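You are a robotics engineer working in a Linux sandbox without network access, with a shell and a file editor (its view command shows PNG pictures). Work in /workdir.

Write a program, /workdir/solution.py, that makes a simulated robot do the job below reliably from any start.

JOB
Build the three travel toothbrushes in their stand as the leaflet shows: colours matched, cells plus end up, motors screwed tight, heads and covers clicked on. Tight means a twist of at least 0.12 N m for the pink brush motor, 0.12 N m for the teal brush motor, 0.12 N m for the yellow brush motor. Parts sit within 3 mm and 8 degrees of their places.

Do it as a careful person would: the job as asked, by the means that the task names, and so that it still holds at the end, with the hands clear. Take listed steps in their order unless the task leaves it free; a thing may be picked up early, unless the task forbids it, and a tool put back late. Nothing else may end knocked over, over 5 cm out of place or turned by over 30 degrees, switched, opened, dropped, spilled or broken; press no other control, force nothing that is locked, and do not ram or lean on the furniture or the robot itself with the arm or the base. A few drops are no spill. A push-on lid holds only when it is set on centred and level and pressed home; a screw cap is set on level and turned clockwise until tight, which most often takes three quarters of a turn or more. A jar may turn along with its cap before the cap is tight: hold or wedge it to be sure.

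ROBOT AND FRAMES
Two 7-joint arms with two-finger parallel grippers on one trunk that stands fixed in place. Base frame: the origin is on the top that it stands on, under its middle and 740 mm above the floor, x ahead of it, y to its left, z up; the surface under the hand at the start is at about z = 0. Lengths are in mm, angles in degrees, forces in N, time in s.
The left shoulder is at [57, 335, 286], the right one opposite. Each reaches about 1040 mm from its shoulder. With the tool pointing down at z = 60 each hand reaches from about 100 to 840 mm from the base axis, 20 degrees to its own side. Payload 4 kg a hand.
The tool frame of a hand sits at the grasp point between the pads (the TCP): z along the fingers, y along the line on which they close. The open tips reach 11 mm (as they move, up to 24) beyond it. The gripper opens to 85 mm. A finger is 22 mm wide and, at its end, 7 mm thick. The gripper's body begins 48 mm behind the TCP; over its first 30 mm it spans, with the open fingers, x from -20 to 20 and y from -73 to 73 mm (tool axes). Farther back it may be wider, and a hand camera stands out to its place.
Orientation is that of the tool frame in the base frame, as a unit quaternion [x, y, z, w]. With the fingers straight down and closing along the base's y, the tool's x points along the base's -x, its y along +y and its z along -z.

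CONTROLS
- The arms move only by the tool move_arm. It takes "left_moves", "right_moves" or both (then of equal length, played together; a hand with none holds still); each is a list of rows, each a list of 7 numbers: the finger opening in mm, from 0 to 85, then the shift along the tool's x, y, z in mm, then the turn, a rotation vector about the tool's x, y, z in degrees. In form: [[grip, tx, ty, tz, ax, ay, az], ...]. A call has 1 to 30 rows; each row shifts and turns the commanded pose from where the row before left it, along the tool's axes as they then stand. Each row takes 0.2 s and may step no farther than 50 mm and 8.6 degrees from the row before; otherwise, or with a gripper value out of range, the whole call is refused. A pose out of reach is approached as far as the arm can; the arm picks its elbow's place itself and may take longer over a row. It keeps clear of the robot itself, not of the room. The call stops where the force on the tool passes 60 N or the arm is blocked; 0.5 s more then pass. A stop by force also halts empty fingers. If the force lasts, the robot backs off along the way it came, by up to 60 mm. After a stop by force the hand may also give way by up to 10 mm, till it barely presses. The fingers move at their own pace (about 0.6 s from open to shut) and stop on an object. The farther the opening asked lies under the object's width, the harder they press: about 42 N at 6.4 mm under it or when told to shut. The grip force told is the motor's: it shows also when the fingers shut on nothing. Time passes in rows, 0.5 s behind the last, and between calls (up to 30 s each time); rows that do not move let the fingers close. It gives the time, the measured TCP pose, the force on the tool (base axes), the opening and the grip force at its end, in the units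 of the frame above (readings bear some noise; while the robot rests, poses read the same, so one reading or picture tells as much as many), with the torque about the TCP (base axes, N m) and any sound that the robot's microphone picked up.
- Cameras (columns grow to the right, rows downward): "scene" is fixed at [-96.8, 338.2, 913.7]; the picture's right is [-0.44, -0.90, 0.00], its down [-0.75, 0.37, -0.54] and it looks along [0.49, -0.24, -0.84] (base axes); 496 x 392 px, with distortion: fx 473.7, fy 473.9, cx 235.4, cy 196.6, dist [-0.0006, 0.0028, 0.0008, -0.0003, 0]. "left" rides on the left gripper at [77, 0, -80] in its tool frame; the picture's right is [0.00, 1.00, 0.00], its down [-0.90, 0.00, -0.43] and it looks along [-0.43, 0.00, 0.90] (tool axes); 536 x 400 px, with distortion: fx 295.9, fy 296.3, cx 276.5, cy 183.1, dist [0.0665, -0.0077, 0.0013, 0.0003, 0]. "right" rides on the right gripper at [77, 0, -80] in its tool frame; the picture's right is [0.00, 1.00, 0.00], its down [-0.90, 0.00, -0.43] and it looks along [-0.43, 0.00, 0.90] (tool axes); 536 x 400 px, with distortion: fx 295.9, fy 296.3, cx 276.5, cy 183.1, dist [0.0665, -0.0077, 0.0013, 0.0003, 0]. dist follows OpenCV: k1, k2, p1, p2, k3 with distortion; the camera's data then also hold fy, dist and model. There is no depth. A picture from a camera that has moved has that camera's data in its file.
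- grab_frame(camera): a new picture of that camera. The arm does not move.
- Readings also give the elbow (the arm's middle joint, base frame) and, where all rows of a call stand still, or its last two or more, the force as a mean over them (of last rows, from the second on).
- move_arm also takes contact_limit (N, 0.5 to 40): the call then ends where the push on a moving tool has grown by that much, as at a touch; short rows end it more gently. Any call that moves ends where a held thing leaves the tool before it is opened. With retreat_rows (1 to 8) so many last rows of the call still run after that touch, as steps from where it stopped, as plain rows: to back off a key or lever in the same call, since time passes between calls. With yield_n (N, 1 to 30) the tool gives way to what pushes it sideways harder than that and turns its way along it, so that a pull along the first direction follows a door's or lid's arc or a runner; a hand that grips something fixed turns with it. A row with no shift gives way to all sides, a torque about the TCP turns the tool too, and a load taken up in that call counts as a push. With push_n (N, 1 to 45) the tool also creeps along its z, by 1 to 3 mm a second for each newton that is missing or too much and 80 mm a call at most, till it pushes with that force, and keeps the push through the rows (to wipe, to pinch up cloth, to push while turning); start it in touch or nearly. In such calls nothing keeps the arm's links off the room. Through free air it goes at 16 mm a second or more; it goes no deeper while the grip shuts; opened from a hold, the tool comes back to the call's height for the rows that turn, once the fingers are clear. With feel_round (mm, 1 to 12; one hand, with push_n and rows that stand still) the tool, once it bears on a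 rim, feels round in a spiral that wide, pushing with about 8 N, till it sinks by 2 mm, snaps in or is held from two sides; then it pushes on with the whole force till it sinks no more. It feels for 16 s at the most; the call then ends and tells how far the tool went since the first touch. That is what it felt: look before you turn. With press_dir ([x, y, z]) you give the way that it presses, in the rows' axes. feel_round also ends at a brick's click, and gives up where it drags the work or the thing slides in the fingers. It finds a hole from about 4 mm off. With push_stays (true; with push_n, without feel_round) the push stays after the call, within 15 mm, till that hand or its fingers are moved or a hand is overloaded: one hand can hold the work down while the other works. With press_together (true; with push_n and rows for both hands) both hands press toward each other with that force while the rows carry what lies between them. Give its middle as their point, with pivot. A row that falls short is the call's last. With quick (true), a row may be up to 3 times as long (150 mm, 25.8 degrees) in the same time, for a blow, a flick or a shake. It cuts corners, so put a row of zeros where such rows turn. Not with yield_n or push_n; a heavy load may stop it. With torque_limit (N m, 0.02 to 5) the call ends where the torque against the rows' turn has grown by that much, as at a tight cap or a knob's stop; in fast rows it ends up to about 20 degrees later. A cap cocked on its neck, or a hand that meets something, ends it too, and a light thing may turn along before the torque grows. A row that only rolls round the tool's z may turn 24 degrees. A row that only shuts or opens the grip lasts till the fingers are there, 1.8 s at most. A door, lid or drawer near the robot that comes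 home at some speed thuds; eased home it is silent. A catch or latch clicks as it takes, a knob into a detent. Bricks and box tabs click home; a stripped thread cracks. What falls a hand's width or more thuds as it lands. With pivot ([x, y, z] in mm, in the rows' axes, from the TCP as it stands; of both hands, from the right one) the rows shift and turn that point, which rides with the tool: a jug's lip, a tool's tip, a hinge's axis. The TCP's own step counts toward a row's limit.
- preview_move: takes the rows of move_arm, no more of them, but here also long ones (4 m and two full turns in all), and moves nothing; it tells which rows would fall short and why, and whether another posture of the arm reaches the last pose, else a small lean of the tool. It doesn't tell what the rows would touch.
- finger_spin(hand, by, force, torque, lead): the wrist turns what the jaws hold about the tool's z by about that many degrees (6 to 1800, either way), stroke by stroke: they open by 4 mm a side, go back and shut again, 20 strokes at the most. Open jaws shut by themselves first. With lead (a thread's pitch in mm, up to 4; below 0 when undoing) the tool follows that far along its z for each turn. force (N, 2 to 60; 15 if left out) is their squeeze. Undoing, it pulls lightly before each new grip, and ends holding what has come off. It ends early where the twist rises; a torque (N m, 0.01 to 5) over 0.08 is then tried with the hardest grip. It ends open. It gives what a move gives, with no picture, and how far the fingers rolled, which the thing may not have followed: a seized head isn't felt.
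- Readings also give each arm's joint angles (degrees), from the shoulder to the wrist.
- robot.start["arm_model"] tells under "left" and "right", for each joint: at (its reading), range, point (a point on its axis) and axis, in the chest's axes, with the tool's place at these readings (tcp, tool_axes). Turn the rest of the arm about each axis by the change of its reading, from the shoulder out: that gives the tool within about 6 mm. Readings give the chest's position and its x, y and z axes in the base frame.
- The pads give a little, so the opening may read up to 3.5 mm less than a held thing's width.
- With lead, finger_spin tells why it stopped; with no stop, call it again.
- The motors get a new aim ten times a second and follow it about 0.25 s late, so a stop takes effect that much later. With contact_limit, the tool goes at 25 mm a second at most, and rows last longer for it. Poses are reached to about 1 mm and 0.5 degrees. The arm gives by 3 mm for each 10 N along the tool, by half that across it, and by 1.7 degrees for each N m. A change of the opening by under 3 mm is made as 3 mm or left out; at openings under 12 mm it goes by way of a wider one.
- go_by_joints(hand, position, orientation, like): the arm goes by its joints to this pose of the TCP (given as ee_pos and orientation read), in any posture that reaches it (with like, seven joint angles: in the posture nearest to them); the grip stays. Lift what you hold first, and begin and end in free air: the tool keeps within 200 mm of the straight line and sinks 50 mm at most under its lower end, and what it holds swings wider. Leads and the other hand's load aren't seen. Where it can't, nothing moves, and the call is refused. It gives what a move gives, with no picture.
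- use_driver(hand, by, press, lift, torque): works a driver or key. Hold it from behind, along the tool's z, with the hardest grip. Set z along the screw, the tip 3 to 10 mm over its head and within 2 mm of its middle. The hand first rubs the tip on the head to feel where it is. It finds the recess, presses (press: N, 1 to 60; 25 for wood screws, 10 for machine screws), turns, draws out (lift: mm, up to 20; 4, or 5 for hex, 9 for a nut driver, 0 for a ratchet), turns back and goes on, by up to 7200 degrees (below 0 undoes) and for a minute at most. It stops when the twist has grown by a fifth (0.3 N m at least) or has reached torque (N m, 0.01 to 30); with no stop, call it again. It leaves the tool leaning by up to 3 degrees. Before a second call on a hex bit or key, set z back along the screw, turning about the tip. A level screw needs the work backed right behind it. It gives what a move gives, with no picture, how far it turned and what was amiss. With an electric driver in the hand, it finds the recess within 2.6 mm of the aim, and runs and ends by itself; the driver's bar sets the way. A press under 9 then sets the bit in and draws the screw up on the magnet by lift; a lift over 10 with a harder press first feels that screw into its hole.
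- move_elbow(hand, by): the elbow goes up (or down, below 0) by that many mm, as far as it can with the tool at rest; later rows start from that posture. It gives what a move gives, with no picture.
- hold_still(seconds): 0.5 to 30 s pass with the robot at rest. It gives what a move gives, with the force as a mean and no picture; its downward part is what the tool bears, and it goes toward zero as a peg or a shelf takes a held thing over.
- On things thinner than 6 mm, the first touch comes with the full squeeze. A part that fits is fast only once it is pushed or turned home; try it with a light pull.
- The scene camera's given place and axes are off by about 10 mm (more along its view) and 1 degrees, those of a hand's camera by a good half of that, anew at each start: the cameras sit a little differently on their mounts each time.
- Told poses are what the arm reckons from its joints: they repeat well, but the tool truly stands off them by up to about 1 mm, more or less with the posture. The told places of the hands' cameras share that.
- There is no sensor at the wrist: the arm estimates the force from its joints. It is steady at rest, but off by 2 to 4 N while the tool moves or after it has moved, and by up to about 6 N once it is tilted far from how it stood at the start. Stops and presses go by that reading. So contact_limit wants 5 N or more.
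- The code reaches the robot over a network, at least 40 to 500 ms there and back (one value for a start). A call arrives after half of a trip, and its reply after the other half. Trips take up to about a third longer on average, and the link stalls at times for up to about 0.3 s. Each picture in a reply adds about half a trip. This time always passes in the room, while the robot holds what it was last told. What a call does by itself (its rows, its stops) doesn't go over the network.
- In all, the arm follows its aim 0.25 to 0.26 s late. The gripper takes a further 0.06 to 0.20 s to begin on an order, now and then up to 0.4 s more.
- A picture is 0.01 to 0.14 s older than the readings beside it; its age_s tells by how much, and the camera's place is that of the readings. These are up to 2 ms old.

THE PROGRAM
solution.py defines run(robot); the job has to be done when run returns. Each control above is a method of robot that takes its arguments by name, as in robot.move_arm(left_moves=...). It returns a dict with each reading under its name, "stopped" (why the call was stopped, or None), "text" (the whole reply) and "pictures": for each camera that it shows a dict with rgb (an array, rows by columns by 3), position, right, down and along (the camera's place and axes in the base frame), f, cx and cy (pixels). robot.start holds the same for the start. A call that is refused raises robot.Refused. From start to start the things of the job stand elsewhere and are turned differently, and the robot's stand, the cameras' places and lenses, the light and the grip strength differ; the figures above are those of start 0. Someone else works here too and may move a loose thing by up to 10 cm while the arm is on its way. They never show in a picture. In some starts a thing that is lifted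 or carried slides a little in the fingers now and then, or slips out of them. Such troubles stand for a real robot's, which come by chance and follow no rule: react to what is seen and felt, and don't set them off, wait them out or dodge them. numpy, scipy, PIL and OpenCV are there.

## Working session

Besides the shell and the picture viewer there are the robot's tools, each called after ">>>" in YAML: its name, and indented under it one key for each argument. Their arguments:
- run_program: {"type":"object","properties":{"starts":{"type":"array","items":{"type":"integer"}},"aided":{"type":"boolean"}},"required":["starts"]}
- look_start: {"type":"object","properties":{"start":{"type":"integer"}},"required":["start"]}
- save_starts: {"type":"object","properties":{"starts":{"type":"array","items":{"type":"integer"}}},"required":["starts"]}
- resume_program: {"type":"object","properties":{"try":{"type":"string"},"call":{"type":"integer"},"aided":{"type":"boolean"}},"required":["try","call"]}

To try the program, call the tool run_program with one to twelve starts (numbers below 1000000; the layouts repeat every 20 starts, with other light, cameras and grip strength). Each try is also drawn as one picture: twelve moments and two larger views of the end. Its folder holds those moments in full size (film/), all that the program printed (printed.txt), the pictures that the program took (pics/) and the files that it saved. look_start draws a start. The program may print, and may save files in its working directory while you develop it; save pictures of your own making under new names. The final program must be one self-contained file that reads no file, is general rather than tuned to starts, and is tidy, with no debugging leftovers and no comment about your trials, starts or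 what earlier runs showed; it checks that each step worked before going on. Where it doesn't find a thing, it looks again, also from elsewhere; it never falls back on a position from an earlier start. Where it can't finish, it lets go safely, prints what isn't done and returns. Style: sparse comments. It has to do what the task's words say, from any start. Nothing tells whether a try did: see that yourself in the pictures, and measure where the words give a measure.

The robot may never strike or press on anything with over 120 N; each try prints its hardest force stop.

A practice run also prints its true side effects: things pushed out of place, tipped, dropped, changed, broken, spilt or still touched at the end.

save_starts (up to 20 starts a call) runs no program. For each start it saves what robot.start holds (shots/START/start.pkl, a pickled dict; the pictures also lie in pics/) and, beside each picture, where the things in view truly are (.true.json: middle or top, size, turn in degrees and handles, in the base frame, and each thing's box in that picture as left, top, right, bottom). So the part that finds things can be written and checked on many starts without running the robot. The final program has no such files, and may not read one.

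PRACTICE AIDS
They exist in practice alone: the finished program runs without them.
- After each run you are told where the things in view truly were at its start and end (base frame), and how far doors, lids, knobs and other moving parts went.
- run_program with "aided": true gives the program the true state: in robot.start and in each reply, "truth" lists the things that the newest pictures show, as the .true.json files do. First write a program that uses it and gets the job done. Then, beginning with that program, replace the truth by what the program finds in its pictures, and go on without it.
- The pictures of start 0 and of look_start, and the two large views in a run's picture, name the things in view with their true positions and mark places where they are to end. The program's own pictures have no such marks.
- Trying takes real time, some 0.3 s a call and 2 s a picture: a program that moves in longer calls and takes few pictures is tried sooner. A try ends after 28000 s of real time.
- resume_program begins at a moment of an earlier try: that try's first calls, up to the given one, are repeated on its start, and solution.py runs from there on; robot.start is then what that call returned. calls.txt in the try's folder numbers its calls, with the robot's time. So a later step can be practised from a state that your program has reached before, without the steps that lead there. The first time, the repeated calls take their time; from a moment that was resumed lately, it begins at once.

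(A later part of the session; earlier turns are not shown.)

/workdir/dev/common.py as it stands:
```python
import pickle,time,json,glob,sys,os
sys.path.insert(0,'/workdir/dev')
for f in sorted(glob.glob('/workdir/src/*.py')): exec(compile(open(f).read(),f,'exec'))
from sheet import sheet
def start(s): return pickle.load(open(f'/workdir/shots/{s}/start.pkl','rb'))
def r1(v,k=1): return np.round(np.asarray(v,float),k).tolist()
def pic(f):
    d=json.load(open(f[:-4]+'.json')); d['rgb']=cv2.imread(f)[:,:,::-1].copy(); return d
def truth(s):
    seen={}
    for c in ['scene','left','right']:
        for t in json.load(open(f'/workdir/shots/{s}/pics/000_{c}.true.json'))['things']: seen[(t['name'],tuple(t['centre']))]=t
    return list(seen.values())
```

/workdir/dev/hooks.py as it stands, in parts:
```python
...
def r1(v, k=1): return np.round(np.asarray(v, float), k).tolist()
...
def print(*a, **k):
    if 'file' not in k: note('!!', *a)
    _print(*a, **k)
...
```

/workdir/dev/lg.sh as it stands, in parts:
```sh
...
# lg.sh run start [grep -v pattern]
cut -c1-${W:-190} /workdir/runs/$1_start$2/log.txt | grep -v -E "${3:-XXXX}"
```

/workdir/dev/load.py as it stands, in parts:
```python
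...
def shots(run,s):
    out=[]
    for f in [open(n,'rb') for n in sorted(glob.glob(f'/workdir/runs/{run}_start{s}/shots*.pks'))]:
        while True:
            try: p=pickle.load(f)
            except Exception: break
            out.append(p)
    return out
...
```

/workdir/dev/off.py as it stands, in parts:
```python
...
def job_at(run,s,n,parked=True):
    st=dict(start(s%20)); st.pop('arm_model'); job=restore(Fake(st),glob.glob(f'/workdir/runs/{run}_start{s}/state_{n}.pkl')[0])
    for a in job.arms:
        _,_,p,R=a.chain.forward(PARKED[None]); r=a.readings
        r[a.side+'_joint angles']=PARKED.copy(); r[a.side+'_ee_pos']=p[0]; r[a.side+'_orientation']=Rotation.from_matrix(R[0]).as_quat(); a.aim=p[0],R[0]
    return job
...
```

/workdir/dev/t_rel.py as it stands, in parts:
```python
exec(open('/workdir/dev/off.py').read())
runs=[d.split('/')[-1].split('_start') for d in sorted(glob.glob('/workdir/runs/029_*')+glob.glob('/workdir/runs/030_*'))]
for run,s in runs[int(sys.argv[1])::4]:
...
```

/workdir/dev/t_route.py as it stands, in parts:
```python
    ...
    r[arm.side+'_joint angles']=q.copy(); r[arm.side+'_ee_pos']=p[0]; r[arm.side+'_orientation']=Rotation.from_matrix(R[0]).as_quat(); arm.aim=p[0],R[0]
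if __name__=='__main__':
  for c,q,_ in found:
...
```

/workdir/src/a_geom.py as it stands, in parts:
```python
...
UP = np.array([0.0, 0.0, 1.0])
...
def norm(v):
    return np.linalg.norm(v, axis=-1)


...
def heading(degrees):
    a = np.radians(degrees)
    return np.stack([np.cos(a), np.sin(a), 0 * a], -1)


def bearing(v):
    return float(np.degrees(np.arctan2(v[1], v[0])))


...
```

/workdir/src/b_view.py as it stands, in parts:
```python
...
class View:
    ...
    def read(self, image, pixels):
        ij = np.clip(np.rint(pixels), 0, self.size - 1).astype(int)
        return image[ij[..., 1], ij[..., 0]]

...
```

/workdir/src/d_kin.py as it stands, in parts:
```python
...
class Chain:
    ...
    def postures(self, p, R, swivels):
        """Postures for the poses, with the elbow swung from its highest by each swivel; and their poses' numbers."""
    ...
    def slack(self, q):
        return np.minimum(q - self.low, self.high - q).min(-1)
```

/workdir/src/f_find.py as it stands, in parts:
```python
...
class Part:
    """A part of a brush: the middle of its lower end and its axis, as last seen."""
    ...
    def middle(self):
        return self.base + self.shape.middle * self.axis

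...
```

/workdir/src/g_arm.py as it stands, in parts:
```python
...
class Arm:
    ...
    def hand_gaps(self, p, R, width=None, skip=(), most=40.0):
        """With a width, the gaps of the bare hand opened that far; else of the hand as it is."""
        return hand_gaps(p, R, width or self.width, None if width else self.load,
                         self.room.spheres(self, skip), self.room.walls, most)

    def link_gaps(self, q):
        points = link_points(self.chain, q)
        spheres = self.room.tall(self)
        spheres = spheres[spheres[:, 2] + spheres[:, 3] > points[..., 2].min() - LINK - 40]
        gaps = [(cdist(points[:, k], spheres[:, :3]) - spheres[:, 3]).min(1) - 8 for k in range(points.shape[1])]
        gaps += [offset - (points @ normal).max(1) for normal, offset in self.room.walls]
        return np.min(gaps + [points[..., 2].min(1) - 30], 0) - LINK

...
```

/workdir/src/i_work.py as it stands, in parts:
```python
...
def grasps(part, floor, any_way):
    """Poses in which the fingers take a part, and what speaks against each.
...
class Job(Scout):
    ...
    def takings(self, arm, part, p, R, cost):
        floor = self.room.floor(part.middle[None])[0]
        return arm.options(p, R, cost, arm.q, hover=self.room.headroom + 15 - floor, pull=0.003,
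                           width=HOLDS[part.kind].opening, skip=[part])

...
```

View /workdir/runs/042_start246/film.png

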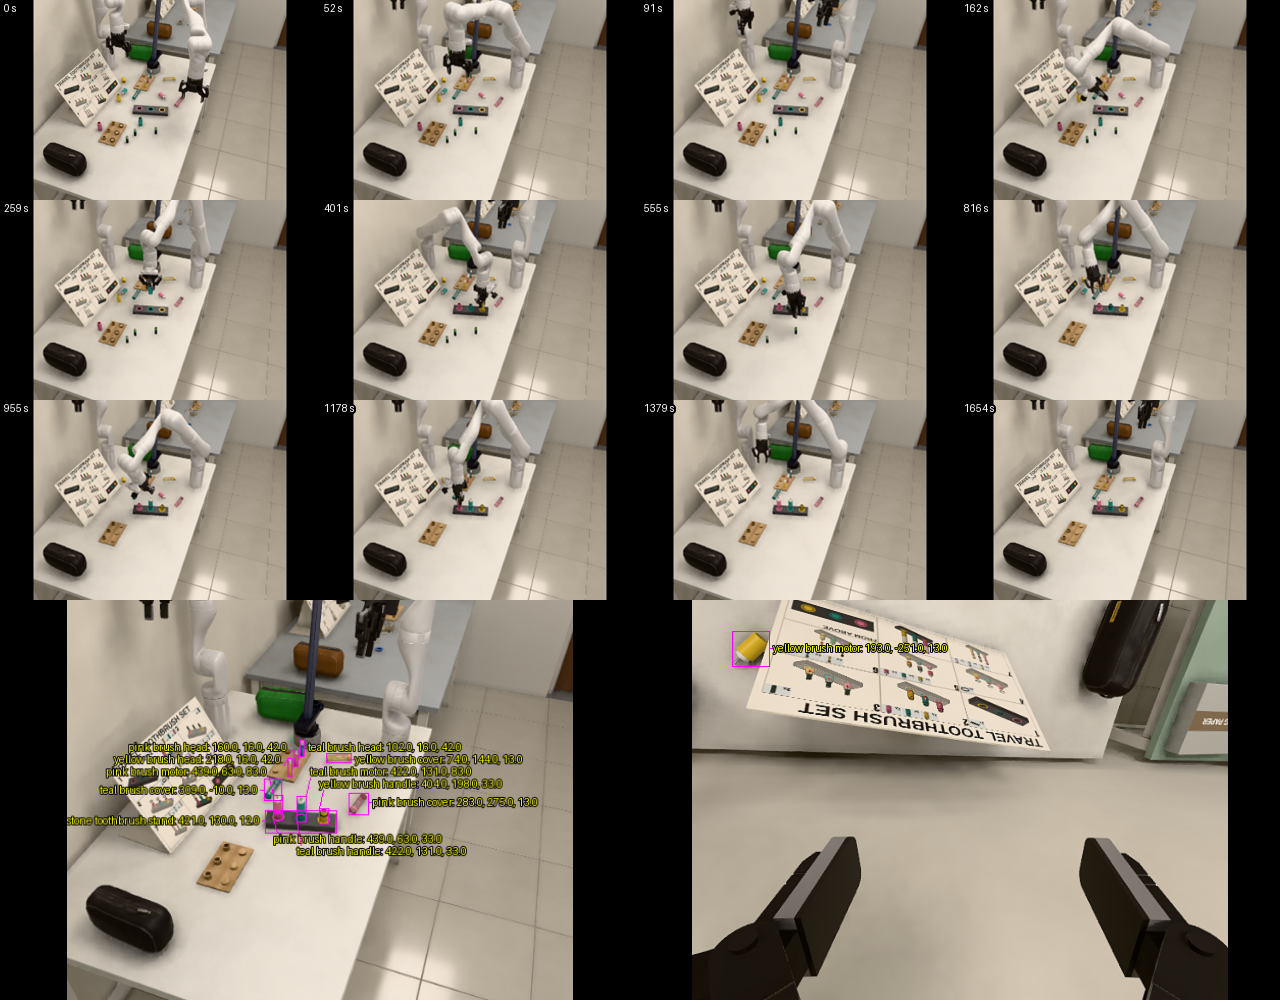

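```bash
cd /workdir; cat dev/pm.py; cat dev/off.py; cat dev/load.py; cat dev/hooks.py; ls runs/042_start246/pics/*.png | sed 's/.*\///' | sort -n | tail -42 | tr '\n' ' '
```

```text
import sys,glob,cv2,numpy as np,os
run,a,b=sys.argv[1],int(sys.argv[2]),int(sys.argv[3]); w=int(sys.argv[4]) if len(sys.argv)>4 else 400
fs=sorted(((int(os.path.basename(f).split('_')[0]),f) for f in glob.glob(f'/workdir/runs/{run}/pics/*.png')))
fs=[x for x in fs if a<=x[0]<=b]; T=[]
for n,f in fs:
    im=cv2.resize(cv2.imread(f),(w,int(w*400/536)),interpolation=cv2.INTER_AREA); cv2.putText(im,os.path.basename(f)[:-4],(3,14),0,0.5,(0,0,255),1); T.append(im)
c=1600//w
while len(T)%c: T.append(T[0]*0)
cv2.imwrite('/tmp/a.png',np.vstack([np.hstack(T[i:i+c]) for i in range(0,len(T),c)])); print([n for n,_ in fs])
exec(open('/workdir/dev/load.py').read())
src=open('/workdir/dev/hooks.py').read()
STATE={}
exec(src[src.index('def restore'):src.index('def dev_run')])
class Fake:
    class Refused(Exception): pass
    def __init__(s,st): s.start=st
def job_at(run,s,n,parked=True):
    st=dict(start(s%20)); st.pop('arm_model'); job=restore(Fake(st),glob.glob(f'/workdir/runs/{run}_start{s}/state_{n}.pkl')[0])
    for a in job.arms:
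        _,_,p,R=a.chain.forward(PARKED[None]); r=a.readings
        r[a.side+'_joint angles']=PARKED.copy(); r[a.side+'_ee_pos']=p[0]; r[a.side+'_orientation']=Rotation.from_matrix(R[0]).as_quat(); a.aim=p[0],R[0]
    return job
def moves(run,s):
    out=[]
    with open(glob.glob(f'/workdir/runs/{run}_start{s}/moves.pks')[0],'rb') as f:
        while True:
            try: out.append(pickle.load(f))
            except Exception: break
    return out
def pose_at(job,run,s,n):
    m=[m for m in moves(run,s) if m[0]<=n][-1]; job.arms[0].readings.update(m[4])
    for a in job.arms: a.aim=a.p,a.R; a.grip=a.width
exec(open('/workdir/dev/common.py').read())
def note(*a): pass
def shots(run,s):
    out=[]
    for f in [open(n,'rb') for n in sorted(glob.glob(f'/workdir/runs/{run}_start{s}/shots*.pks'))]:
        while True:
            try: p=pickle.load(f)
            except Exception: break
            out.append(p)
    return out
def view(p,mount=None,load=False):
    q=dict(p,rgb=cv2.imdecode(p['rgb'],1)); v=View(q,p['mount'] if mount is None else mount); s=v.side=p['side']; r=p['read']
    v.p=np.array(r[s+'_ee_pos']); v.Rt=Rotation.from_quat(r[s+'_orientation']).as_matrix(); v.width=r[s+'_grip_width']
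    v.hulls=list(v.p+finger_corners(v.width)@v.Rt.T)
    return v.block(np.zeros((0,4)),v.hulls)
def bgr(p): return cv2.imdecode(p['rgb'],1)[:,:,::-1].copy()


import pickle, time, traceback, os, sys
def r1(v, k=1): return np.round(np.asarray(v, float), k).tolist()
STATE = {}
LOG = open('log.txt', 'w')
def note(*a): print(f"[{STATE.get('t', 0):.0f}|{time.process_time():.0f}|{STATE['spy'].n if 'spy' in STATE else 0}]", *a, file=LOG, flush=True)
_print = print
def print(*a, **k):
    if 'file' not in k: note('!!', *a)
    _print(*a, **k)
class Spy:
    def __init__(s, robot): s.r = robot; s.start = robot.start; s.Refused = robot.Refused; s.n = 0; s.pics = []; STATE['spy'] = s; s.last = robot.start; s.truth = None; s.k = 0; s.moves = open('moves.pks', 'wb')
    def __getattr__(s, name):
        def call(**kw):
            try: o = getattr(s.r, name)(**kw)
            except s.Refused as e: note('REFUSED', name, str(e)[:150]); raise
            s.n += 1
            if name == 'grab_frame':
                job = STATE.get('job'); arm = [a for a in job.arms if a.side == kw['camera']][0]; f = sys._getframe(2); stack = []
                while f and len(stack) < 4: stack.append(f.f_code.co_name); f = f.f_back
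                p = dict(o['pictures'][kw['camera']], side=kw['camera'], truth=o.get('truth'), n=s.n, mount=arm.mount, stack=stack, step=STATE.get('step'),
                         load=arm.load and (arm.load.kind, arm.load.colour, arm.load.base.copy(), arm.load.axis.copy()),
                         brushes=[(b.colour, b.base.copy(), b.axis.copy(), dict(b.heights)) for b in job.room.brushes],
                         loose=[(b.kind, b.colour, b.base.copy(), b.axis.copy()) for b in job.room.loose],
                         read={k: v for k, v in s.last.items() if k not in ('text', 'truth', 'pictures', 'arm_model')})
                p['rgb'] = cv2.imencode('.png', p['rgb'])[1]; out = open(f'shots{s.k // 80:02d}.pks', 'ab'); pickle.dump(p, out); out.close(); s.k += 1; s.truth = o.get('truth')
            else:
                keep = lambda r: {k: v for k, v in r.items() if k.startswith(('left_', 'right_', 'stopped')) or k == 't'}
                pickle.dump((s.n, name, kw, keep(s.last), keep(o), STATE.get('step')), s.moves); s.moves.flush()
                s.last = o; STATE['t'] = o['t']
                extra = [x[:130] for x in o['text'].split('\n') if not x.startswith(('left_', 'right_', 'chest', 't:', 'left joints', 'right joints', 'stops so', 'hardest')) and 'as much as was asked' not in x and 'amount asked' not in x]
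                if extra: note('call', name, extra)
            return o
        return call
def _truth(self, load, brush):
    T = STATE['spy'].truth
    if not T: return
    if load is not None:
        held = load.moved(self.arm.p, self.arm.R); c = held.base + held.shape.length / 2 * held.axis
        t = min((t for t in T if load.kind in t['name']), key=lambda t: norm(c - t['centre']), default=None)
        if t: note('   TRUE load off (tool)', r1((t['centre'] - c) @ self.arm.R), 'tilt', t['tilt'], 'vs', r1(angle(held.axis, UP)))
    ts = [t for t in T if norm((t['centre'] - brush.base)[:2]) < 20 and 'stand' not in t['name']]
    note('   TRUE', [(t['name'].split()[-1], r1((t['centre'] - brush.point(t['centre'][2]))[:2]), t['foot_top_z'][0], t['tilt'], t['yaw']) for t in ts])
Job.truth = _truth
def _checkpoint(self):
    r = self.room; n = STATE['spy'].n + STATE.get('n0', 0)
    pickle.dump(dict(model=STATE['spy'].start['arm_model'], fixtures=r.fixtures, walls=r.walls, headroom=r.headroom, stand=(r.stand.middle, r.stand.yaw, r.stand.order),
                     boards=[(b.middle, bearing(b.R[:, 0])) for b in r.boards], loose=[(b.kind, b.colour, b.base, b.axis) for b in r.loose],
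                     brushes=[(b.colour, b.base, b.axis, dict(b.heights)) for b in r.brushes], mounts=[a.mount for a in self.arms], arm=self.arms.index(self.arm), surveys=self.surveys),
                open(f'state_{n}.pkl', 'wb'))
    note('checkpoint', n)
Job.checkpoint = _checkpoint
def restore(robot, path):
    S = pickle.load(open(path, 'rb')); robot.start.setdefault('arm_model', S['model'])
    job = Job(robot); r = job.room
    r.fixtures, r.walls, r.headroom, r.stand = S['fixtures'], S['walls'], S['headroom'], Stand(*S['stand'])
    r.boards = [Board(*b) for b in S['boards']]; r.loose = [Part(*b) for b in S['loose']]
    for c, base, axis, h in S['brushes']:
        b = Brush(c, base); b.base, b.axis, b.heights = base, axis, h; r.brushes.append(b)
    for a, m in zip(job.arms, S['mounts']): a.mount = m
    r.busy, job.surveys = job.arms[S['arm']], S['surveys']; STATE['n0'] = int(path.split('_')[-1][:-4])
    return job
def dev_run(robot, state=None, until=None, again=None):
    spy = Spy(robot)
    job = STATE['job'] = restore(spy, state) if state else Job(spy)
    try:
        if not state: job.prepare(); job.checkpoint()
        if again:
            b = [b for b in job.room.brushes if b.colour == again[1]][0]; STATE['step'] = again[:2]; job.room.busy = job.arms[again[2]]
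            job.room.loose = [p for p in job.room.loose if (p.kind, p.colour) != again[:2]]
            job.fit_on(again[0], b, True)
        for kind in STEPS:
            if kind == until: break
            for brush in job.room.brushes:
                if kind not in brush.heights:
                    note('==', kind, brush.name); STATE['step'] = (kind, brush.colour)
                    job.build(kind, brush); job.checkpoint()
        print('DONE')
    except Exception: print(traceback.format_exc()[-700:])
    job.withdraw()
    import resource; note('memory', resource.getrusage(resource.RUSAGE_SELF).ru_maxrss // 1024)
761_left.png 764_left.png 769_left.png 773_left.png 779_left.png 782_left.png 786_left.png 791_left.png 797_left.png 800_left.png 804_left.png 807_left.png 810_left.png 813_left.png 816_left.png 819_left.png 822_left.png 827_right.png 830_right.png 833_right.png 837_right.png 840_right.png 843_right.png 846_right.png 852_left.png 858_left.png 865_left.png 868_left.png 873_left.png 877_left.png 882_left.png 885_left.png 890_left.png 894_left.png 899_left.png 902_left.png 907_left.png 912_left.png 917_left.png 920_left.png 924_left.png 927_left.png 
```

```bash
cd /workdir && python3 - <<'PY'
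import cv2,numpy as np
ns=[779,782,786,791,797,800,852,858,865,868,873,877]
T=[]
for n in ns:
    im=cv2.resize(cv2.imread(f'runs/042_start246/pics/{n}_left.png'),(400,298),interpolation=cv2.INTER_AREA); cv2.putText(im,str(n),(3,14),0,0.5,(0,0,255),1); T.append(im)
cv2.imwrite('/tmp/a.png',np.vstack([np.hstack(T[i:i+4]) for i in range(0,12,4)]))
PY
grep -h -A3 "yellow brush motor" shots/6/pics/*.true.json | head -5 | cut -c1-300; ls -d runs/*start6 runs/*start106 runs/*start126 runs/*start206 runs/*start226; ls runs/030_start126/state*
```

```text
runs/023_start6
runs/028_start106
runs/030_start126
runs/032_start206
runs/037_start226
runs/030_start126/state_1044.pkl
runs/030_start126/state_1130.pkl
runs/030_start126/state_1223.pkl
runs/030_start126/state_132.pkl
runs/030_start126/state_176.pkl
runs/030_start126/state_216.pkl
runs/030_start126/state_261.pkl
runs/030_start126/state_309.pkl
runs/030_start126/state_354.pkl
runs/030_start126/state_393.pkl
runs/030_start126/state_429.pkl
runs/030_start126/state_469.pkl
runs/030_start126/state_580.pkl
runs/030_start126/state_695.pkl
runs/030_start126/state_831.pkl
runs/030_start126/state_86.pkl
runs/030_start126/state_880.pkl
runs/030_start126/state_930.pkl
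runs/030_start126/state_980.pkl
```

View /tmp/a.png

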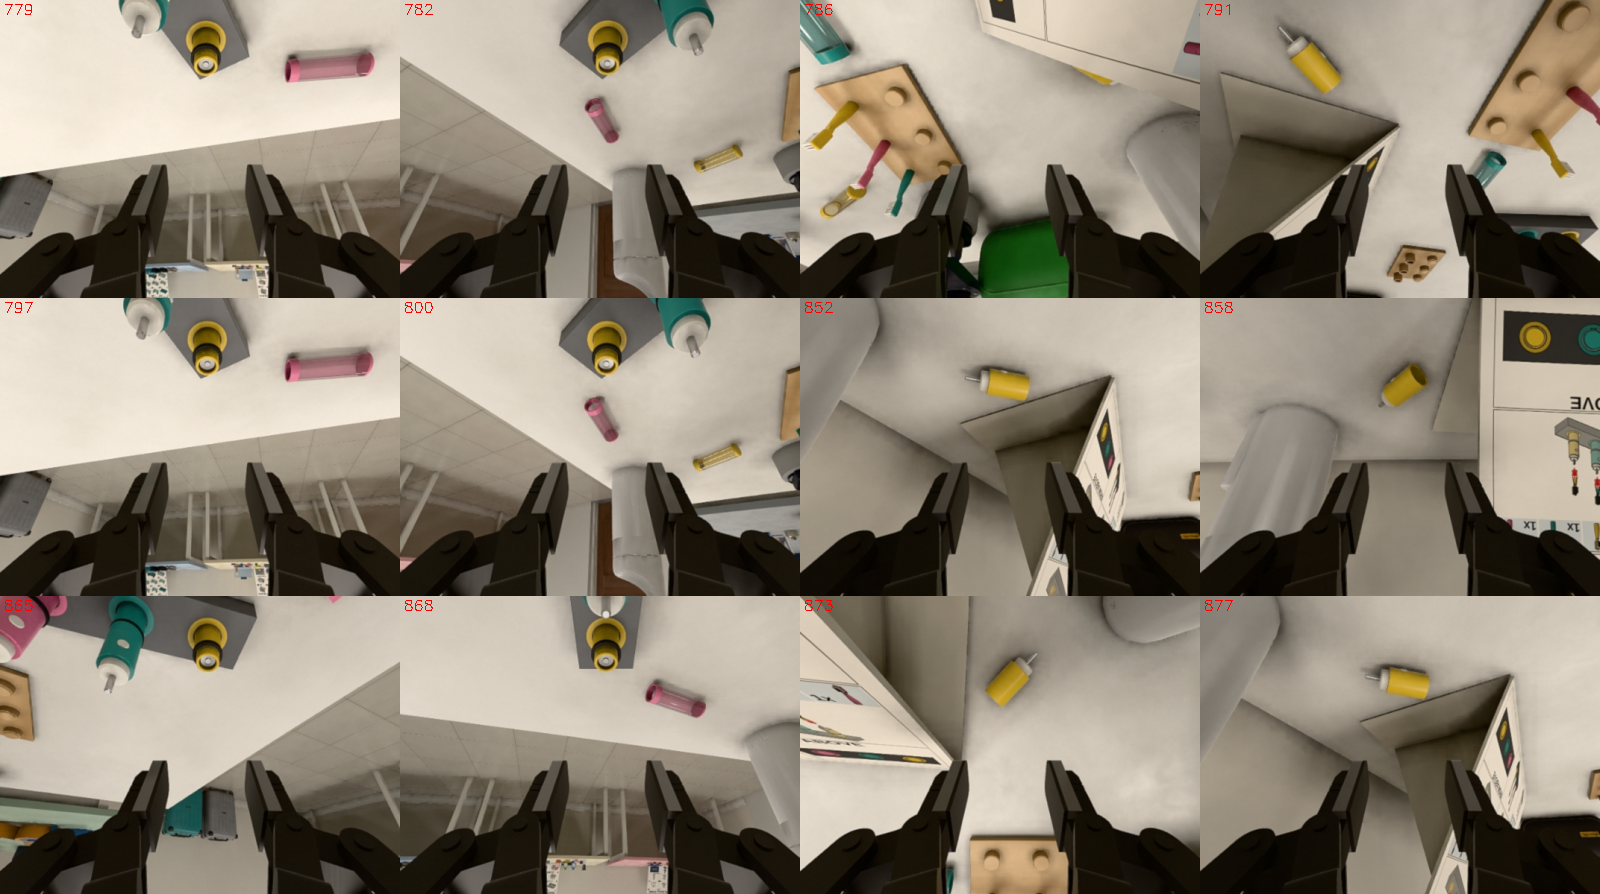

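```bash
cd /workdir && nproc && cat src/d_kin.py && sed -n '/^def find_leaflet/,$p' src/f_find.py | head -150
```

```text
2


# ---------------------------------------------------------------- the arms' geometry

def spin(axis, degrees):
    """Rotation matrices about one axis for an array of angles."""
    a = np.radians(degrees)[..., None, None]
    k = np.cross(np.eye(3), axis)
    return np.eye(3) + np.sin(a) * k + (1 - np.cos(a)) * (k @ k)


def zyz(R, flip):
    """Euler angles about z, y, z; flip (1 or -1) is the sign of the middle one."""
    b = flip * np.arccos(np.clip(R[..., 2, 2], -1, 1))
    a = np.arctan2(flip * R[..., 1, 2], flip * R[..., 0, 2])
    c = np.arctan2(flip * R[..., 2, 1], -flip * R[..., 2, 0])
    return np.degrees(np.stack([a, b, c], -1))


class Chain:
    """Forward and inverse kinematics of one arm, for many postures at once."""

    def __init__(self, start, side):
        model = start["arm_model"][side]
        chest, origin = np.array(start["chest axes"]).T, np.array(start["chest position"])
        self.low, self.high = np.array(model["range"], float).T
        self.axes = unit(np.array(model["axis"]) @ chest.T)
        self.points = np.array(model["point"]) @ chest.T + origin
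        u, _, vt = np.linalg.svd(chest @ np.array(model["tool_axes"]).T)
        self.tcp, self.tool = chest @ model["tcp"] + origin, u @ vt
        points, axes, tcp, tool = self.forward(-np.array([model["at"]]))
        self.points, self.axes, self.tcp, self.tool = points[0], axes[0], tcp[0], tool[0]
        self.signs = np.sign([a[1 if k % 2 else 2] for k, a in enumerate(self.axes)])
        self.shoulder = at(self.points[0], self.points[1, 2])
        self.upper, self.fore = np.diff(self.points[1:6:2, 2])
        self.hand = self.tcp[2] - self.points[5, 2]

    def forward(self, q):
        """Points on the joints' axes, the axes, and the tool's pose."""
        R, shift = np.tile(np.eye(3), (len(q), 1, 1)), np.zeros((len(q), 3))
        points, axes = [], []
        for k in range(7):
            points.append(R @ self.points[k] + shift)
            axes.append(R @ self.axes[k])
            R = R @ spin(self.axes[k], q[:, k])
            shift = points[k] - R @ self.points[k]
        return np.stack(points, 1), np.stack(axes, 1), R @ self.tcp + shift, R @ self.tool

    def follow(self, q, p, R, rounds=3):
        """The nearest postures that bring the tool to these poses, and whether they do."""
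        for k in range(rounds + 1):
            points, axes, tcp, tool = self.forward(q)
            miss = np.concatenate([p - tcp, 300 * Rotation.from_matrix(R @ tool.transpose(0, 2, 1)).as_rotvec()], 1)
            if k == rounds:
                return q, norm(miss) < 1.0
            J = np.concatenate([np.cross(axes, tcp[:, None] - points), 300 * axes], 2)
            step = J @ np.linalg.solve(J.transpose(0, 2, 1) @ J + 25 * np.eye(6), miss[..., None])
            q = q + np.degrees(step[..., 0])

    def postures(self, p, R, swivels):
        """Postures for the poses, with the elbow swung from its highest by each swivel; and their poses' numbers."""
        wrist = p - self.hand * R[:, :, 2] - self.shoulder
        reach = norm(wrist)
        fold = (reach ** 2 - self.upper ** 2 - self.fore ** 2) / (2 * self.upper * self.fore)
        pose, swivel = [g.ravel() for g in np.meshgrid(np.nonzero((fold > -0.85) & (fold < 0.985))[0], swivels)]
        if not len(pose):
            return np.zeros((0, 7)), pose
        wrist, reach, bend = wrist[pose], reach[pose, None], np.degrees(np.arccos(fold[pose]))
        line = wrist / reach
        top = unit(UP - line * line[:, 2:])
        a = np.radians(swivel)[:, None]
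        out = np.cos(a) * top + np.sin(a) * np.cross(line, top)
        run = (reach ** 2 + self.upper ** 2 - self.fore ** 2) / (2 * reach)
        z = unit(run * line + np.sqrt(self.upper ** 2 - run ** 2) * out)
        y = self.signs[3] * unit(np.cross(z, line))
        upper = np.stack([np.cross(y, z), y, z], -1)
        fore = upper @ spin(self.axes[3], bend)
        rest = fore.transpose(0, 2, 1) @ R[pose] @ self.tool.T
        q = np.vstack([np.column_stack([zyz(upper, s), bend * self.signs[3], zyz(rest, w)])
                       for s, w in itertools.product((1, -1), repeat=2)]) * self.signs
        pose = np.tile(pose, 4)
        near = self.slack(q) > -4
        if not near.any():
            return q[near], pose[near]
        q, good = self.follow(q[near], p[pose[near]], R[pose[near]])
        good &= self.slack(q) > 0
        return q[good], pose[near][good]

    def slack(self, q):
        return np.minimum(q - self.low, self.high - q).min(-1)
def find_leaflet(views):
    """The corners of the leaflet on its easel (foot, foot, top, top), or None."""
    points = matched_points(views)
    points = points[(points[:, 2] > 45) & (points[:, 2] < 380) & (norm(points[:, :2]) > 150)]
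    if len(points) < 60:
        return None
    a, b, c = points[np.random.default_rng(0).integers(len(points), size=(3, 600))]
    normals = unit(np.cross(b - a, c - a))
    on = (abs(points @ normals.T - (a * normals).sum(1)) < 6) & (norm(normals[:, :2]) > 0.6)
    on = on[:, on.sum(0).argmax()]
    if on.sum() < max(60, 0.3 * len(points)):
        return None
    for _ in range(3):
        middle = points[on].mean(0)
        normal = np.linalg.svd(points[on] - middle, full_matrices=False)[2][2]
        on = abs((points - middle) @ normal) < 7
    along, rise = across(normal)
    ends = np.percentile((points[on] - middle) @ along, (0.5, 99.5)) + (-25, 25)
    heights = np.array([0, np.percentile(points[on, 2], 99.5) + 22])
    return np.array([middle + s * along + (z - middle[2]) / rise[2] * rise for z in heights for s in ends])


def slab(corners, radius):
    """Spheres that fill a four-cornered sheet."""
    a, b, c, _ = corners
    st = lattice(*[np.linspace(0, 1, int(norm(e - a) / radius) + 2) for e in (b, c)])
    return balls(a + st @ [b - a, c - a], radius)


def ground_map(views, names, z, share, step):
    """The table's grid, and how much of these colours it has at a height."""
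    xs, ys = np.arange(-250, 1050, step), np.arange(-750, 750, step)
    grid = lattice(xs, ys, [z]).reshape(len(xs), len(ys), 3)
    return grid, agreed(views, names, grid, share)


def opened(mask, size):
    disc = cv2.getStructuringElement(cv2.MORPH_ELLIPSE, (size, size))
    return cv2.morphologyEx(np.uint8(mask), cv2.MORPH_OPEN, disc)


def find_clutter(views):
    """Spheres over whatever big dark or green things stand on the table."""
    grid, low = ground_map(views, "black green", 15, 0.5, 10)
    solid = opened((low > 0.5) & (ground_map(views, "black green", 45, 0.5, 10)[1] > 0.5), 6)
    feet = grid[::2, ::2][cv2.dilate(solid, np.ones((2, 2)))[::2, ::2] > 0]
    return balls(np.concatenate([feet + z * UP for z in (5, 35, 65)]), 22.0)


class Board:
    """A wooden tray with two rows of three pegs."""
    top = 8.0

    def __init__(self, middle, yaw):
        self.middle, self.R = at(middle, 0), turn(UP, yaw)
        self.pegs = self.middle + lattice([-58, 0, 58], [-26, 26], [0]) @ self.R.T

    def under(self, points):
        return (abs((points - self.middle) @ self.R)[..., :2] < (84, 49)).all(-1)

    def spheres(self):
        top = lattice(np.linspace(-80, 80, 24), np.linspace(-45, 45, 14), [4])
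        return balls(self.middle + top @ self.R.T, 4.5)


def find_boards(views):
    grid, wood = ground_map(views, "wood", 8, 0.8, 2)
    count, labels = cv2.connectedComponents(opened(cv2.blur(wood, (5, 5)) > 0.45, 17))
    boards = []
    for k in range(1, count):
        middle, (a, b), yaw = cv2.minAreaRect(np.float32(grid[labels == k][:, :2]))
        if 130 < max(a, b) < 200 and 70 < min(a, b) < 125:
            boards.append(Board(middle, yaw + 90 * (a < b)))
    return boards


# ---------------------------------------------------------------- finding the parts

class Part:
    """A part of a brush: the middle of its lower end and its axis, as last seen."""

    def __init__(self, kind, colour, base, axis, score=0.0):
        self.kind, self.colour, self.shape = kind, colour, SHAPES[kind]
        self.base, self.axis, self.score = base, axis, score
        self.name = f"{colour} {kind}" if colour else kind

    @property
    def middle(self):
        return self.base + self.shape.middle * self.axis

    @property
    def lying(self):
        return abs(self.axis[2]) < 0.7

    def spheres(self):
        if self.kind == "ring":
            return balls(circle(self.base, self.axis, 2, 11, 16)[0], 3.0)
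        out = [np.zeros((0, 4))]
        for h0, r0, h1, r1, _ in self.shape.cones:
            r = max(r0, r1)
            ends = np.clip([h0, h1], 0.6 * r, self.shape.length - 0.6 * r)
            out.append(rod(*(self.base + h * self.axis for h in ends), r))
        return np.vstack(out)

    def moved(self, p, R):
        return Part(self.kind, self.colour, p + R @ self.base, R @ self.axis)

    def overlaps(self, other):
        a, b = self.spheres(), other.spheres()
        return (norm(a[:, None, :3] - b[:, :3]) < 0.6 * (a[:, 3:] + b[:, 3])).any()

    def fitted(self, views, slack, reach, either_way=False):
        """The part as these views show it, scored; either_way also tries it end for end."""
        found = []
        for way in (1, -1)[:1 + either_way]:
            tilt = slack / 4
            fit = Fit(views, self.shape, self.colour, self.middle - way * self.shape.middle * self.axis,
                      way * self.axis, (slack, slack, slack / 4, tilt, tilt, 2 * slack), reach=reach)
            part = Part(self.kind, self.colour, fit.base, fit.axis)
            part.match, part.like = fit.match, likeness(views, self.shape, self.colour, fit.base, fit.axis)
            part.score = (part.match + part.like) / 2 - 0.08 * (part.axis[2] < -0.7)
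            found.append(part)
        if either_way and self.kind == "motor":
            return max(found, key=lambda p: p.score + 0.3 * shaft_shows(views, p.base, p.axis))
        return max(found, key=lambda p: p.score)

    def refitted(self, views, reach=9):
        """The part fitted either way round, again and again until it stays put."""
        last = self
        for _ in range(4):
            part = last.fitted(views, 4, reach, either_way=self.kind != "ring")
            if norm(part.middle - last.middle) < 1.5:
                break
            last = part
        return part


class Brush(Part):
    """What stands in one socket so far: its axis, and how high the lower end of each part sits."""

    def __init__(self, colour, socket):
        self.kind, self.colour, self.name = "brush", colour, f"{colour} brush"
        self.base, self.axis, self.heights = at(socket, 0), UP, {}

    shape = property(lambda self: Shape(self.cones(self.heights)))
    top = property(lambda self: self.point(max(self.shape.length, DECK)))

    def point(self, height):
        return self.base + height * self.axis
```

```bash
cd /workdir && cat src/a_geom.py; cat > dev/t_246.py <<'EOF'
exec(open('/workdir/dev/off.py').read())
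job=job_at('030',126,695); room=job.room
print([(b.colour,list(b.heights)) for b in room.brushes], room.walls)
brush=[b for b in room.brushes if b.colour=='yellow'][0]
old=[p for p in room.loose if (p.kind,p.colour)==('motor','yellow')][0]; print('old',r1(old.middle),r1(old.axis,2))
room.loose.remove(old)
ax=heading(-134.); c=np.array([193,-251,12.7]); part=Part('motor','yellow',c-31.5*ax,ax); room.loose.append(part)
print('middle',r1(part.middle), [r1(a.chain.shoulder) for a in job.arms])
F=room.fixtures; near=F[norm(F[:,:2]-c[:2])<130]; print(len(near)); 
for z in range(0,300,40):
    s=near[(near[:,2]>=z)&(near[:,2]<z+40)]
    if len(s): k=norm(s[:,:2]-part.middle[:2]).argmin(); print(z,r1(s[k]))
for any_way in (False,True):
    p,R,cost=grasps(part,0,any_way)
    for arm in job.arms:
        g=arm.hand_gaps(p,R,42,[part])[0]; gs=np.min([arm.hand_gaps(p+h*UP,R,42,[part])[0] for h in (0,15,35,65,97)],0)
        q,k=arm.chain.postures(p[gs>0],R[gs>0],np.arange(-75,76,15.)) if (gs>0).any() else ([],[])
        print(any_way,arm.side,len(p),'gap',r1(g.max()),(g>0).sum(),'hover',r1(gs.max()),(gs>0).sum(),'postures',len(q),len(q) and (r1(arm.link_gaps(q).max()),r1(arm.chain.slack(q).max())),len(job.takings(arm,part,p,R,cost)))
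EOF
python3 dev/t_246.py
```

```text
"""Builds the three travel toothbrushes in their stand, step by step as the leaflet shows.

Lengths are in mm. A pose is a point and a rotation matrix in the base frame.
"""
import itertools
from collections import Counter, namedtuple
from contextlib import suppress

import cv2
import numpy as np
from scipy.ndimage import map_coordinates
from scipy.optimize import least_squares
from scipy.spatial.distance import cdist
from scipy.spatial.transform import Rotation

UP = np.array([0.0, 0.0, 1.0])
COLOURS = ("pink", "teal", "yellow")


class Trouble(Exception):
    """A step that did not work out."""


class Balk(Trouble):
    """The arm at work can't get to a place, where the other one might."""


def norm(v):
    return np.linalg.norm(v, axis=-1)


def unit(v):
    v = np.asarray(v, float)
    return v / (np.linalg.norm(v, axis=-1, keepdims=True) + 1e-12)


def at(p, z):
    return np.array([p[0], p[1], z], float)


def ramp(x, zero, one):
    return np.clip((x - zero) / (one - zero), 0, 1)


def lattice(*axes):
    return np.stack(np.meshgrid(*axes, indexing="ij"), -1).reshape(-1, len(axes)).astype(float)


def heading(degrees):
    a = np.radians(degrees)
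    return np.stack([np.cos(a), np.sin(a), 0 * a], -1)


def bearing(v):
    return float(np.degrees(np.arctan2(v[1], v[0])))


def turn(axis, degrees):
    return Rotation.from_rotvec(unit(axis) * degrees, degrees=True).as_matrix()


def angle(a, b):
    return float(np.degrees(np.arccos(np.clip(unit(a) @ unit(b), -1, 1))))


def across(axis):
    """Two unit vectors square to the axis and to each other."""
    u = unit(np.cross(UP if abs(axis[2]) < 0.9 else [0.0, 1.0, 0.0], axis))
    return u, np.cross(axis, u)


def hand_frame(yaw, lean=0.0):
    """Fingers down with the camera facing along yaw; a lean tips the fingers that way too."""
    ahead = heading(yaw)
    side = np.cross(UP, ahead)
    return turn(side, -lean) @ np.column_stack([-ahead, side, -UP])


def balls(points, radius):
    points = np.reshape(points, (-1, 3))
    return np.column_stack([points, np.broadcast_to(radius, len(points))])


def rod(a, b, radius):
    return balls(np.linspace(a, b, 2 + int(norm(np.subtract(b, a)) / (0.6 * radius))), radius)
[('teal', ['handle', 'cell', 'ring', 'motor']), ('pink', ['handle', 'cell', 'ring', 'motor']), ('yellow', ['handle', 'cell', 'ring'])] [(array([ 6.123234e-17, -1.000000e+00, -0.000000e+00]), 400)]
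old [197.8, -152.5, 12.7] [-0.86, -0.51, 0.01]
middle [200.6, -243.1, 12.7] [[59.9, 329.8, 285.8], [59.9, -330.2, 285.8]]
231
0 [229.1, -173.3, 36.1, 12.0]
40 [227.3, -196.6, 76.8, 12.0]
80 [225.4, -219.9, 117.4, 12.0]
120 [223.6, -243.3, 158.0, 12.0]
160 [223.1, -249.1, 168.2, 12.0]
200 [221.3, -272.5, 208.8, 12.0]
240 [219.5, -295.8, 249.4, 12.0]
False left 5 gap -20.6 0 hover -20.6 0 postures 0 0 0
False right 5 gap -20.6 0 hover -20.6 0 postures 0 0 0
True left 432 gap -6.6 0 hover -7.7 0 postures 0 0 0
True right 432 gap -6.6 0 hover -7.7 0 postures 0 0 0
```

```bash
cd /workdir && cat dev/common.py; cat > dev/t_leaf.py <<'EOF'
exec(open('/workdir/dev/off.py').read())
import re
def leaf(s):
    for d in (s,s%20):
        for f in glob.glob(f'/workdir/shots/{d}/pics/*.true.json'):
            j=json.load(open(f)); j=j if isinstance(j,list) else j.get('things',j)
            for t in j:
                if 'leaflet' in t['name']: return t
if __name__=='__main__':
  for d in sorted(glob.glob('/workdir/runs/02[3-9]_*')+glob.glob('/workdir/runs/030_*'),key=lambda d:int(d.split('start')[1])%20):
    s=int(d.split('start')[1]); t=leaf(s)
    if not os.path.exists(d+'/log.txt'): continue
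    m=[l for l in open(d+'/log.txt') if 'furnish' in l and '[[' in l]
    if not m or not t: print(d[-12:],'none',bool(m)); continue
    c=np.array(eval(m[-1][m[-1].index('[['):])); u=heading(float(t['yaw'])); ctr=np.array(t['centre'])
    print(d[-12:],t.get('size'),t['centre'],t['yaw'],'ends',r1(np.sort((c[:2]-ctr)@u),0),'top',c[2,2],'dyaw',r1((bearing(c[1]-c[0])-t['yaw']+90)%180-90))
EOF
python3 dev/t_leaf.py | cut -c1-170; sed -n '/^def matched_points/,/^def find_leaflet/p' src/f_find.py
```

```text
import pickle,time,json,glob,sys,os
sys.path.insert(0,'/workdir/dev')
for f in sorted(glob.glob('/workdir/src/*.py')): exec(compile(open(f).read(),f,'exec'))
from sheet import sheet
def start(s): return pickle.load(open(f'/workdir/shots/{s}/start.pkl','rb'))
def r1(v,k=1): return np.round(np.asarray(v,float),k).tolist()
def pic(f):
    d=json.load(open(f[:-4]+'.json')); d['rgb']=cv2.imread(f)[:,:,::-1].copy(); return d
def truth(s):
    seen={}
    for c in ['scene','left','right']:
        for t in json.load(open(f'/workdir/shots/{s}/pics/000_{c}.true.json'))['things']: seen[(t['name'],tuple(t['centre']))]=t
    return list(seen.values())
s/023_start0 none False
s/027_start0 none False
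028_start100 none True
029_start120 none True
s/023_start1 none False
028_start101 none True
030_start121 none True
028_start102 none True
s/023_start2 none False
030_start122 none True
029_start103 none True
s/024_start3 none True
s/023_start3 none False
029_start124 none True
s/023_start4 none False
028_start105 none True
029_start125 none True
s/023_start5 none False
028_start106 none True
s/023_start6 none False
030_start126 none True
s/026_start7 none False
028_start108 none True
s/023_start8 none False
030_start128 none True
s/026_start9 none True
029_start109 none True
s/024_start9 none True
/024_start10 none True
029_start110 none True
/026_start10 none True
/024_start11 none True
029_start111 none True
/026_start11 none True
/024_start12 none True
029_start112 none True
029_start113 none True
/024_start13 none True
/024_start14 none True
030_start114 none True
/026_start15 none True
028_start115 none True
/024_start15 none True
030_start135 none True
/026_start16 none True
030_start116 none True
/026_start17 none True
030_start117 none True
/026_start18 none True
030_start118 none True
/026_start19 none True
028_start119 none True
def matched_points(views):
    """Points in the room, from features that two views share."""
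    sift, features, found = cv2.SIFT_create(contrastThreshold=0.02), [], [np.zeros((0, 3))]
    for view in views:
        grey = np.uint8(255 * np.clip(view.hsv[2] / 1.1, 0, 1))
        keys, words = sift.detectAndCompute(grey, np.uint8(view.depth > 0))
        if len(keys) > 1:
            features.append((view.eye, view.rays([k.pt for k in keys]), unit(np.sqrt(words))))
    for (eye_a, rays_a, words_a), (eye_b, rays_b, words_b) in itertools.combinations(features, 2):
        base = eye_b - eye_a
        likeness = words_a @ words_b.T
        likeness[abs(unit(np.cross(base, rays_a)) @ rays_b.T) > 0.012] = 0
        first, second = np.argsort(-likeness, 1)[:, :2].T
        rows = np.arange(len(first))
        best, other = likeness[rows, first], likeness[rows, second]
        a, b = rays_a, rays_b[first]
        cos = (a * b).sum(1)
        far_a = (a @ base - cos * (b @ base)) / (1 - cos ** 2 + 1e-9)
        far_b = cos * far_a - b @ base
        good = (best > 0.9) & (1 - best < 0.6 * (1 - other)) & (cos < 0.985) & (np.minimum(far_a, far_b) > 100)
        found.append((eye_a + far_a[:, None] * a + eye_b + far_b[:, None] * b)[good] / 2)
    return np.vstack(found)


def find_leaflet(views):
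```

```bash
cd /workdir && python3 - <<'PY'
exec(open('/workdir/dev/off.py').read())
print({t['name'] for s in range(20) for t in truth(s)})
import subprocess
print(subprocess.run("grep -l -r 'leaflet' --include=*.json shots runs start0 | head; ls runs | awk -F_ '{print $1}' | uniq | tr '\n' ' '; ls runs/030_start126 | tr '\n' ' '",shell=True,capture_output=True,text=True).stdout)
for run,s in (('030',126),('028',106),('026',10),('024',10)):
    S=shots(run,s); L=[t for p in S for t in (p.get('truth') or []) if 'leaf' in t['name']]; print(run,s,len(S),sum(bool(p.get('truth')) for p in S),L[:1])
PY
```

```text
{'teal brush head', 'pink brush head', 'stone toothbrush stand', 'pink brush motor', 'teal brush handle', 'battery cell', 'yellow brush motor', 'yellow brush handle', 'yellow brush head', 'yellow brush cover', 'black seal ring', 'teal brush cover', 'pink brush cover', 'teal brush motor', 'pink brush handle'}
002 003 004 005 006 007 008 009 010 011 012 013 014 015 016 017 018 019 020 021 022 023 024 026 027 028 029 030 031 032 033 034 035 036 037 038 039 040 041 042 calls.txt film.png log.txt moves.pks printed.txt solution.py state_1044.pkl state_1130.pkl state_1223.pkl state_132.pkl state_176.pkl state_216.pkl state_261.pkl state_309.pkl state_354.pkl state_393.pkl state_429.pkl state_469.pkl state_580.pkl state_695.pkl state_831.pkl state_86.pkl state_880.pkl state_930.pkl state_980.pkl 
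030 126 0 0 []
028 106 0 0 []
026 10 0 0 []
024 10 0 0 []
```

```bash
cd /workdir && sed -n 1,125p src/b_view.py; df -h . | tail -1; for d in runs/03[2-9]_* runs/042_*; do echo -n "$(basename $d):$(ls $d/pics 2>/dev/null | wc -l) "; done
```

```text
# ---------------------------------------------------------------- pictures

# Mixes of red, green and blue in which a colour's edges stand out.
CUES = {
    "pink": (1.0, -1.0, 0.0),
    "teal": (-1.0, 0.5, 0.5),
    "yellow": (0.4, 0.6, -1.0),
    "green": (-0.5, 1.0, -0.5),
    "dark": (-0.33, -0.33, -0.33),
}
# The hues at which a colour begins, is full, begins to fade and ends; and its saturation when solid.
TINTS = {
    "pink": ((305, 320, 360, 374), 0.40),
    "teal": ((120, 150, 195, 210), 0.55),
    "yellow": ((36, 42, 62, 70), 0.65),
    "green": ((95, 110, 148, 160), 0.42),
    "wood": ((16, 24, 44, 52), 0.27),
}
# The brightness at which a shade begins, and at which it is full.
SHADES = {"dark": (0.6, 0.25), "black": (0.36, 0.28)}


class View:
    """A picture with its camera; mount corrects the told camera pose (turn, shift)."""

    def __init__(self, pic, mount=np.zeros(6)):
        self.pic = pic
        self.rgb = np.asarray(pic["rgb"])
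        self.size = np.array(self.rgb.shape[1::-1])
        u, _, vt = np.linalg.svd(np.column_stack([pic["right"], pic["down"], pic["along"]]))
        self.told = u @ vt
        self.focal = np.array([pic["f"], pic.get("fy", pic["f"])])
        self.centre = np.array([pic["cx"], pic["cy"]])
        self.dist = np.asarray(pic.get("dist", np.zeros(5)), float)
        self.depth = np.full(self.rgb.shape[:2], 1e4, np.float32)
        self.remount(mount)
        sample = self.rgb[::4, ::4].reshape(-1, 3).astype(float)
        top = sample.max(1)
        grey = sample[(top - sample.min(1) < 0.25 * top) & (top > 70) & (top < 250)]
        cast = np.median(grey / grey.mean(1, keepdims=True), 0) if len(grey) > 50 else np.ones(3)
        white = cast * max(np.percentile(sample.mean(1), 80), 120)
        self.hsv = cv2.split(cv2.cvtColor((self.rgb / white).astype(np.float32), cv2.COLOR_RGB2HSV))
        self.maps = {}

    def remount(self, mount):
        self.R = self.told @ Rotation.from_rotvec(mount[:3], degrees=True).as_matrix()
        self.eye = np.asarray(self.pic["position"], float) + self.told @ mount[3:]
        return self

    def project(self, points):
        c = (np.asarray(points, float) - self.eye) @ self.R
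        depth = np.maximum(c[..., 2], 1.0)
        x, y = c[..., 0] / depth, c[..., 1] / depth
        k1, k2, p1, p2, k3 = self.dist
        r2 = np.minimum(x * x + y * y, 2.0)
        f = 1 + r2 * (k1 + r2 * (k2 + r2 * k3))
        d = np.stack([x * f + 2 * p1 * x * y + p2 * (r2 + 2 * np.minimum(x * x, 2.0)),
                      y * f + p1 * (r2 + 2 * np.minimum(y * y, 2.0)) + 2 * p2 * x * y], -1)
        return d * self.focal + self.centre

    def rays(self, pixels):
        pixels = np.asarray(pixels, float)
        flat = ((pixels - self.centre) / self.focal).reshape(-1, 1, 2)
        xy = cv2.undistortPoints(flat, np.eye(3), self.dist).reshape(pixels.shape)
        return unit(np.concatenate([xy, np.ones_like(xy[..., :1])], -1) @ self.R.T)

    def read(self, image, pixels):
        ij = np.clip(np.rint(pixels), 0, self.size - 1).astype(int)
        return image[ij[..., 1], ij[..., 0]]

    def sees(self, points, pixels):
        inside = ((pixels > 3) & (pixels < self.size - 4)).all(-1)
        return inside & (norm(points - self.eye) < self.read(self.depth, pixels))

    def block(self, spheres, hulls=(), margin=3):
        """Notes what stands in the way: spheres in the room, and convex bodies right at the camera."""
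        self.depth[:] = 1e4
        ahead = (spheres[:, :3] - self.eye) @ self.R[:, 2]
        spheres, ahead = spheres[ahead > spheres[:, 3] + 5], ahead[ahead > spheres[:, 3] + 5]
        far, pixels = norm(spheres[:, :3] - self.eye), self.project(spheres[:, :3])
        size = self.focal[0] * spheres[:, 3] * np.sqrt(far / ahead) / ahead + 2
        shown = (abs(pixels - self.size / 2) < self.size / 2 + size[:, None]).all(1)
        discs = np.vstack([np.column_stack([pixels, wide * size, far - bulge * spheres[:, 3]])[shown]
                           for wide, bulge in ((1, 0.3), (0.92, 0.65), (0.7, 1))])
        for x, y, radius, depth in discs[np.argsort(-discs[:, 3])].tolist():
            cv2.circle(self.depth, (int(x), int(y)), int(radius), depth, -1)
        for corners in hulls:
            edge = cv2.convexHull(self.project(corners).astype(np.int32))
            cv2.fillConvexPoly(self.depth, edge, 0)
            cv2.polylines(self.depth, [edge], True, 0, 2 * margin)
        return self

    def tint(self, name):
        """How much each pixel has of a colour, from 0 to 1."""
        if name not in self.maps:
            h, s, v = self.hsv
            if name in SHADES:
                amount = ramp(v, *SHADES[name])
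            else:
                hues, solid = TINTS[name]
                amount = np.interp(h, hues, (0, 1, 1, 0), period=360) * ramp(s, 0.06, solid) * ramp(v, 0.08, 0.16)
            self.maps[name] = amount.astype(np.float16)
        return self.maps[name]


def agreed(views, names, points, share=0.5):
    """How much of these colours points in the room have, in the share of the views that show the least."""
    keys = np.rint(points.reshape(-1, 3) / 1.5).astype(np.int64) @ [1, 4096, 4096 ** 2]
    _, first, back = np.unique(keys, return_index=True, return_inverse=True)
    means = []
    for spots in np.array_split(points.reshape(-1, 3)[first], len(first) // 50000 + 1):
        values = np.full((len(views), len(spots)), np.inf, np.float32)
        for row, view in zip(values, views):
            pixels = view.project(spots)
            seen = view.sees(spots, pixels)
            row[seen] = np.max([view.read(view.tint(name), pixels[seen]) for name in names.split()], 0)
        count = np.isfinite(values).sum(0)
        used = np.arange(len(views))[:, None] < np.ceil(share * count)
        mean = np.where(used, np.sort(values, 0), 0).sum(0) / np.maximum(used.sum(0), 1)
        means.append(mean * (count >= min(2, len(views))))
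    return np.concatenate(means)[back].reshape(points.shape[:-1])
/dev/vda        252G  6.0G   76G   8% /
032_start200:0 032_start201:0 032_start202:0 032_start203:0 032_start204:0 032_start205:0 032_start206:0 032_start207:0 032_start208:0 033_start203:0 034_start105:546 034_start125:488 034_start16:544 034_start18:472 034_start201:560 034_start202:612 034_start203:552 034_start204:502 034_start205:682 035_start202:66 036_start209:442 036_start210:490 036_start211:512 036_start212:450 036_start213:468 036_start214:446 036_start215:428 036_start216:442 036_start217:440 037_start218:464 037_start219:530 037_start220:516 037_start221:426 037_start222:466 037_start223:430 037_start224:438 037_start225:454 037_start226:590 038_start227:90 038_start228:294 039_start228:448 039_start229:500 039_start230:448 039_start231:434 039_start232:488 039_start233:412 039_start234:472 039_start235:488 039_start236:514 042_start237:490 042_start238:482 042_start239:444 042_start240:510 042_start241:566 042_start242:520 042_start243:534 042_start244:448 042_start245:428 042_start246:352 
```

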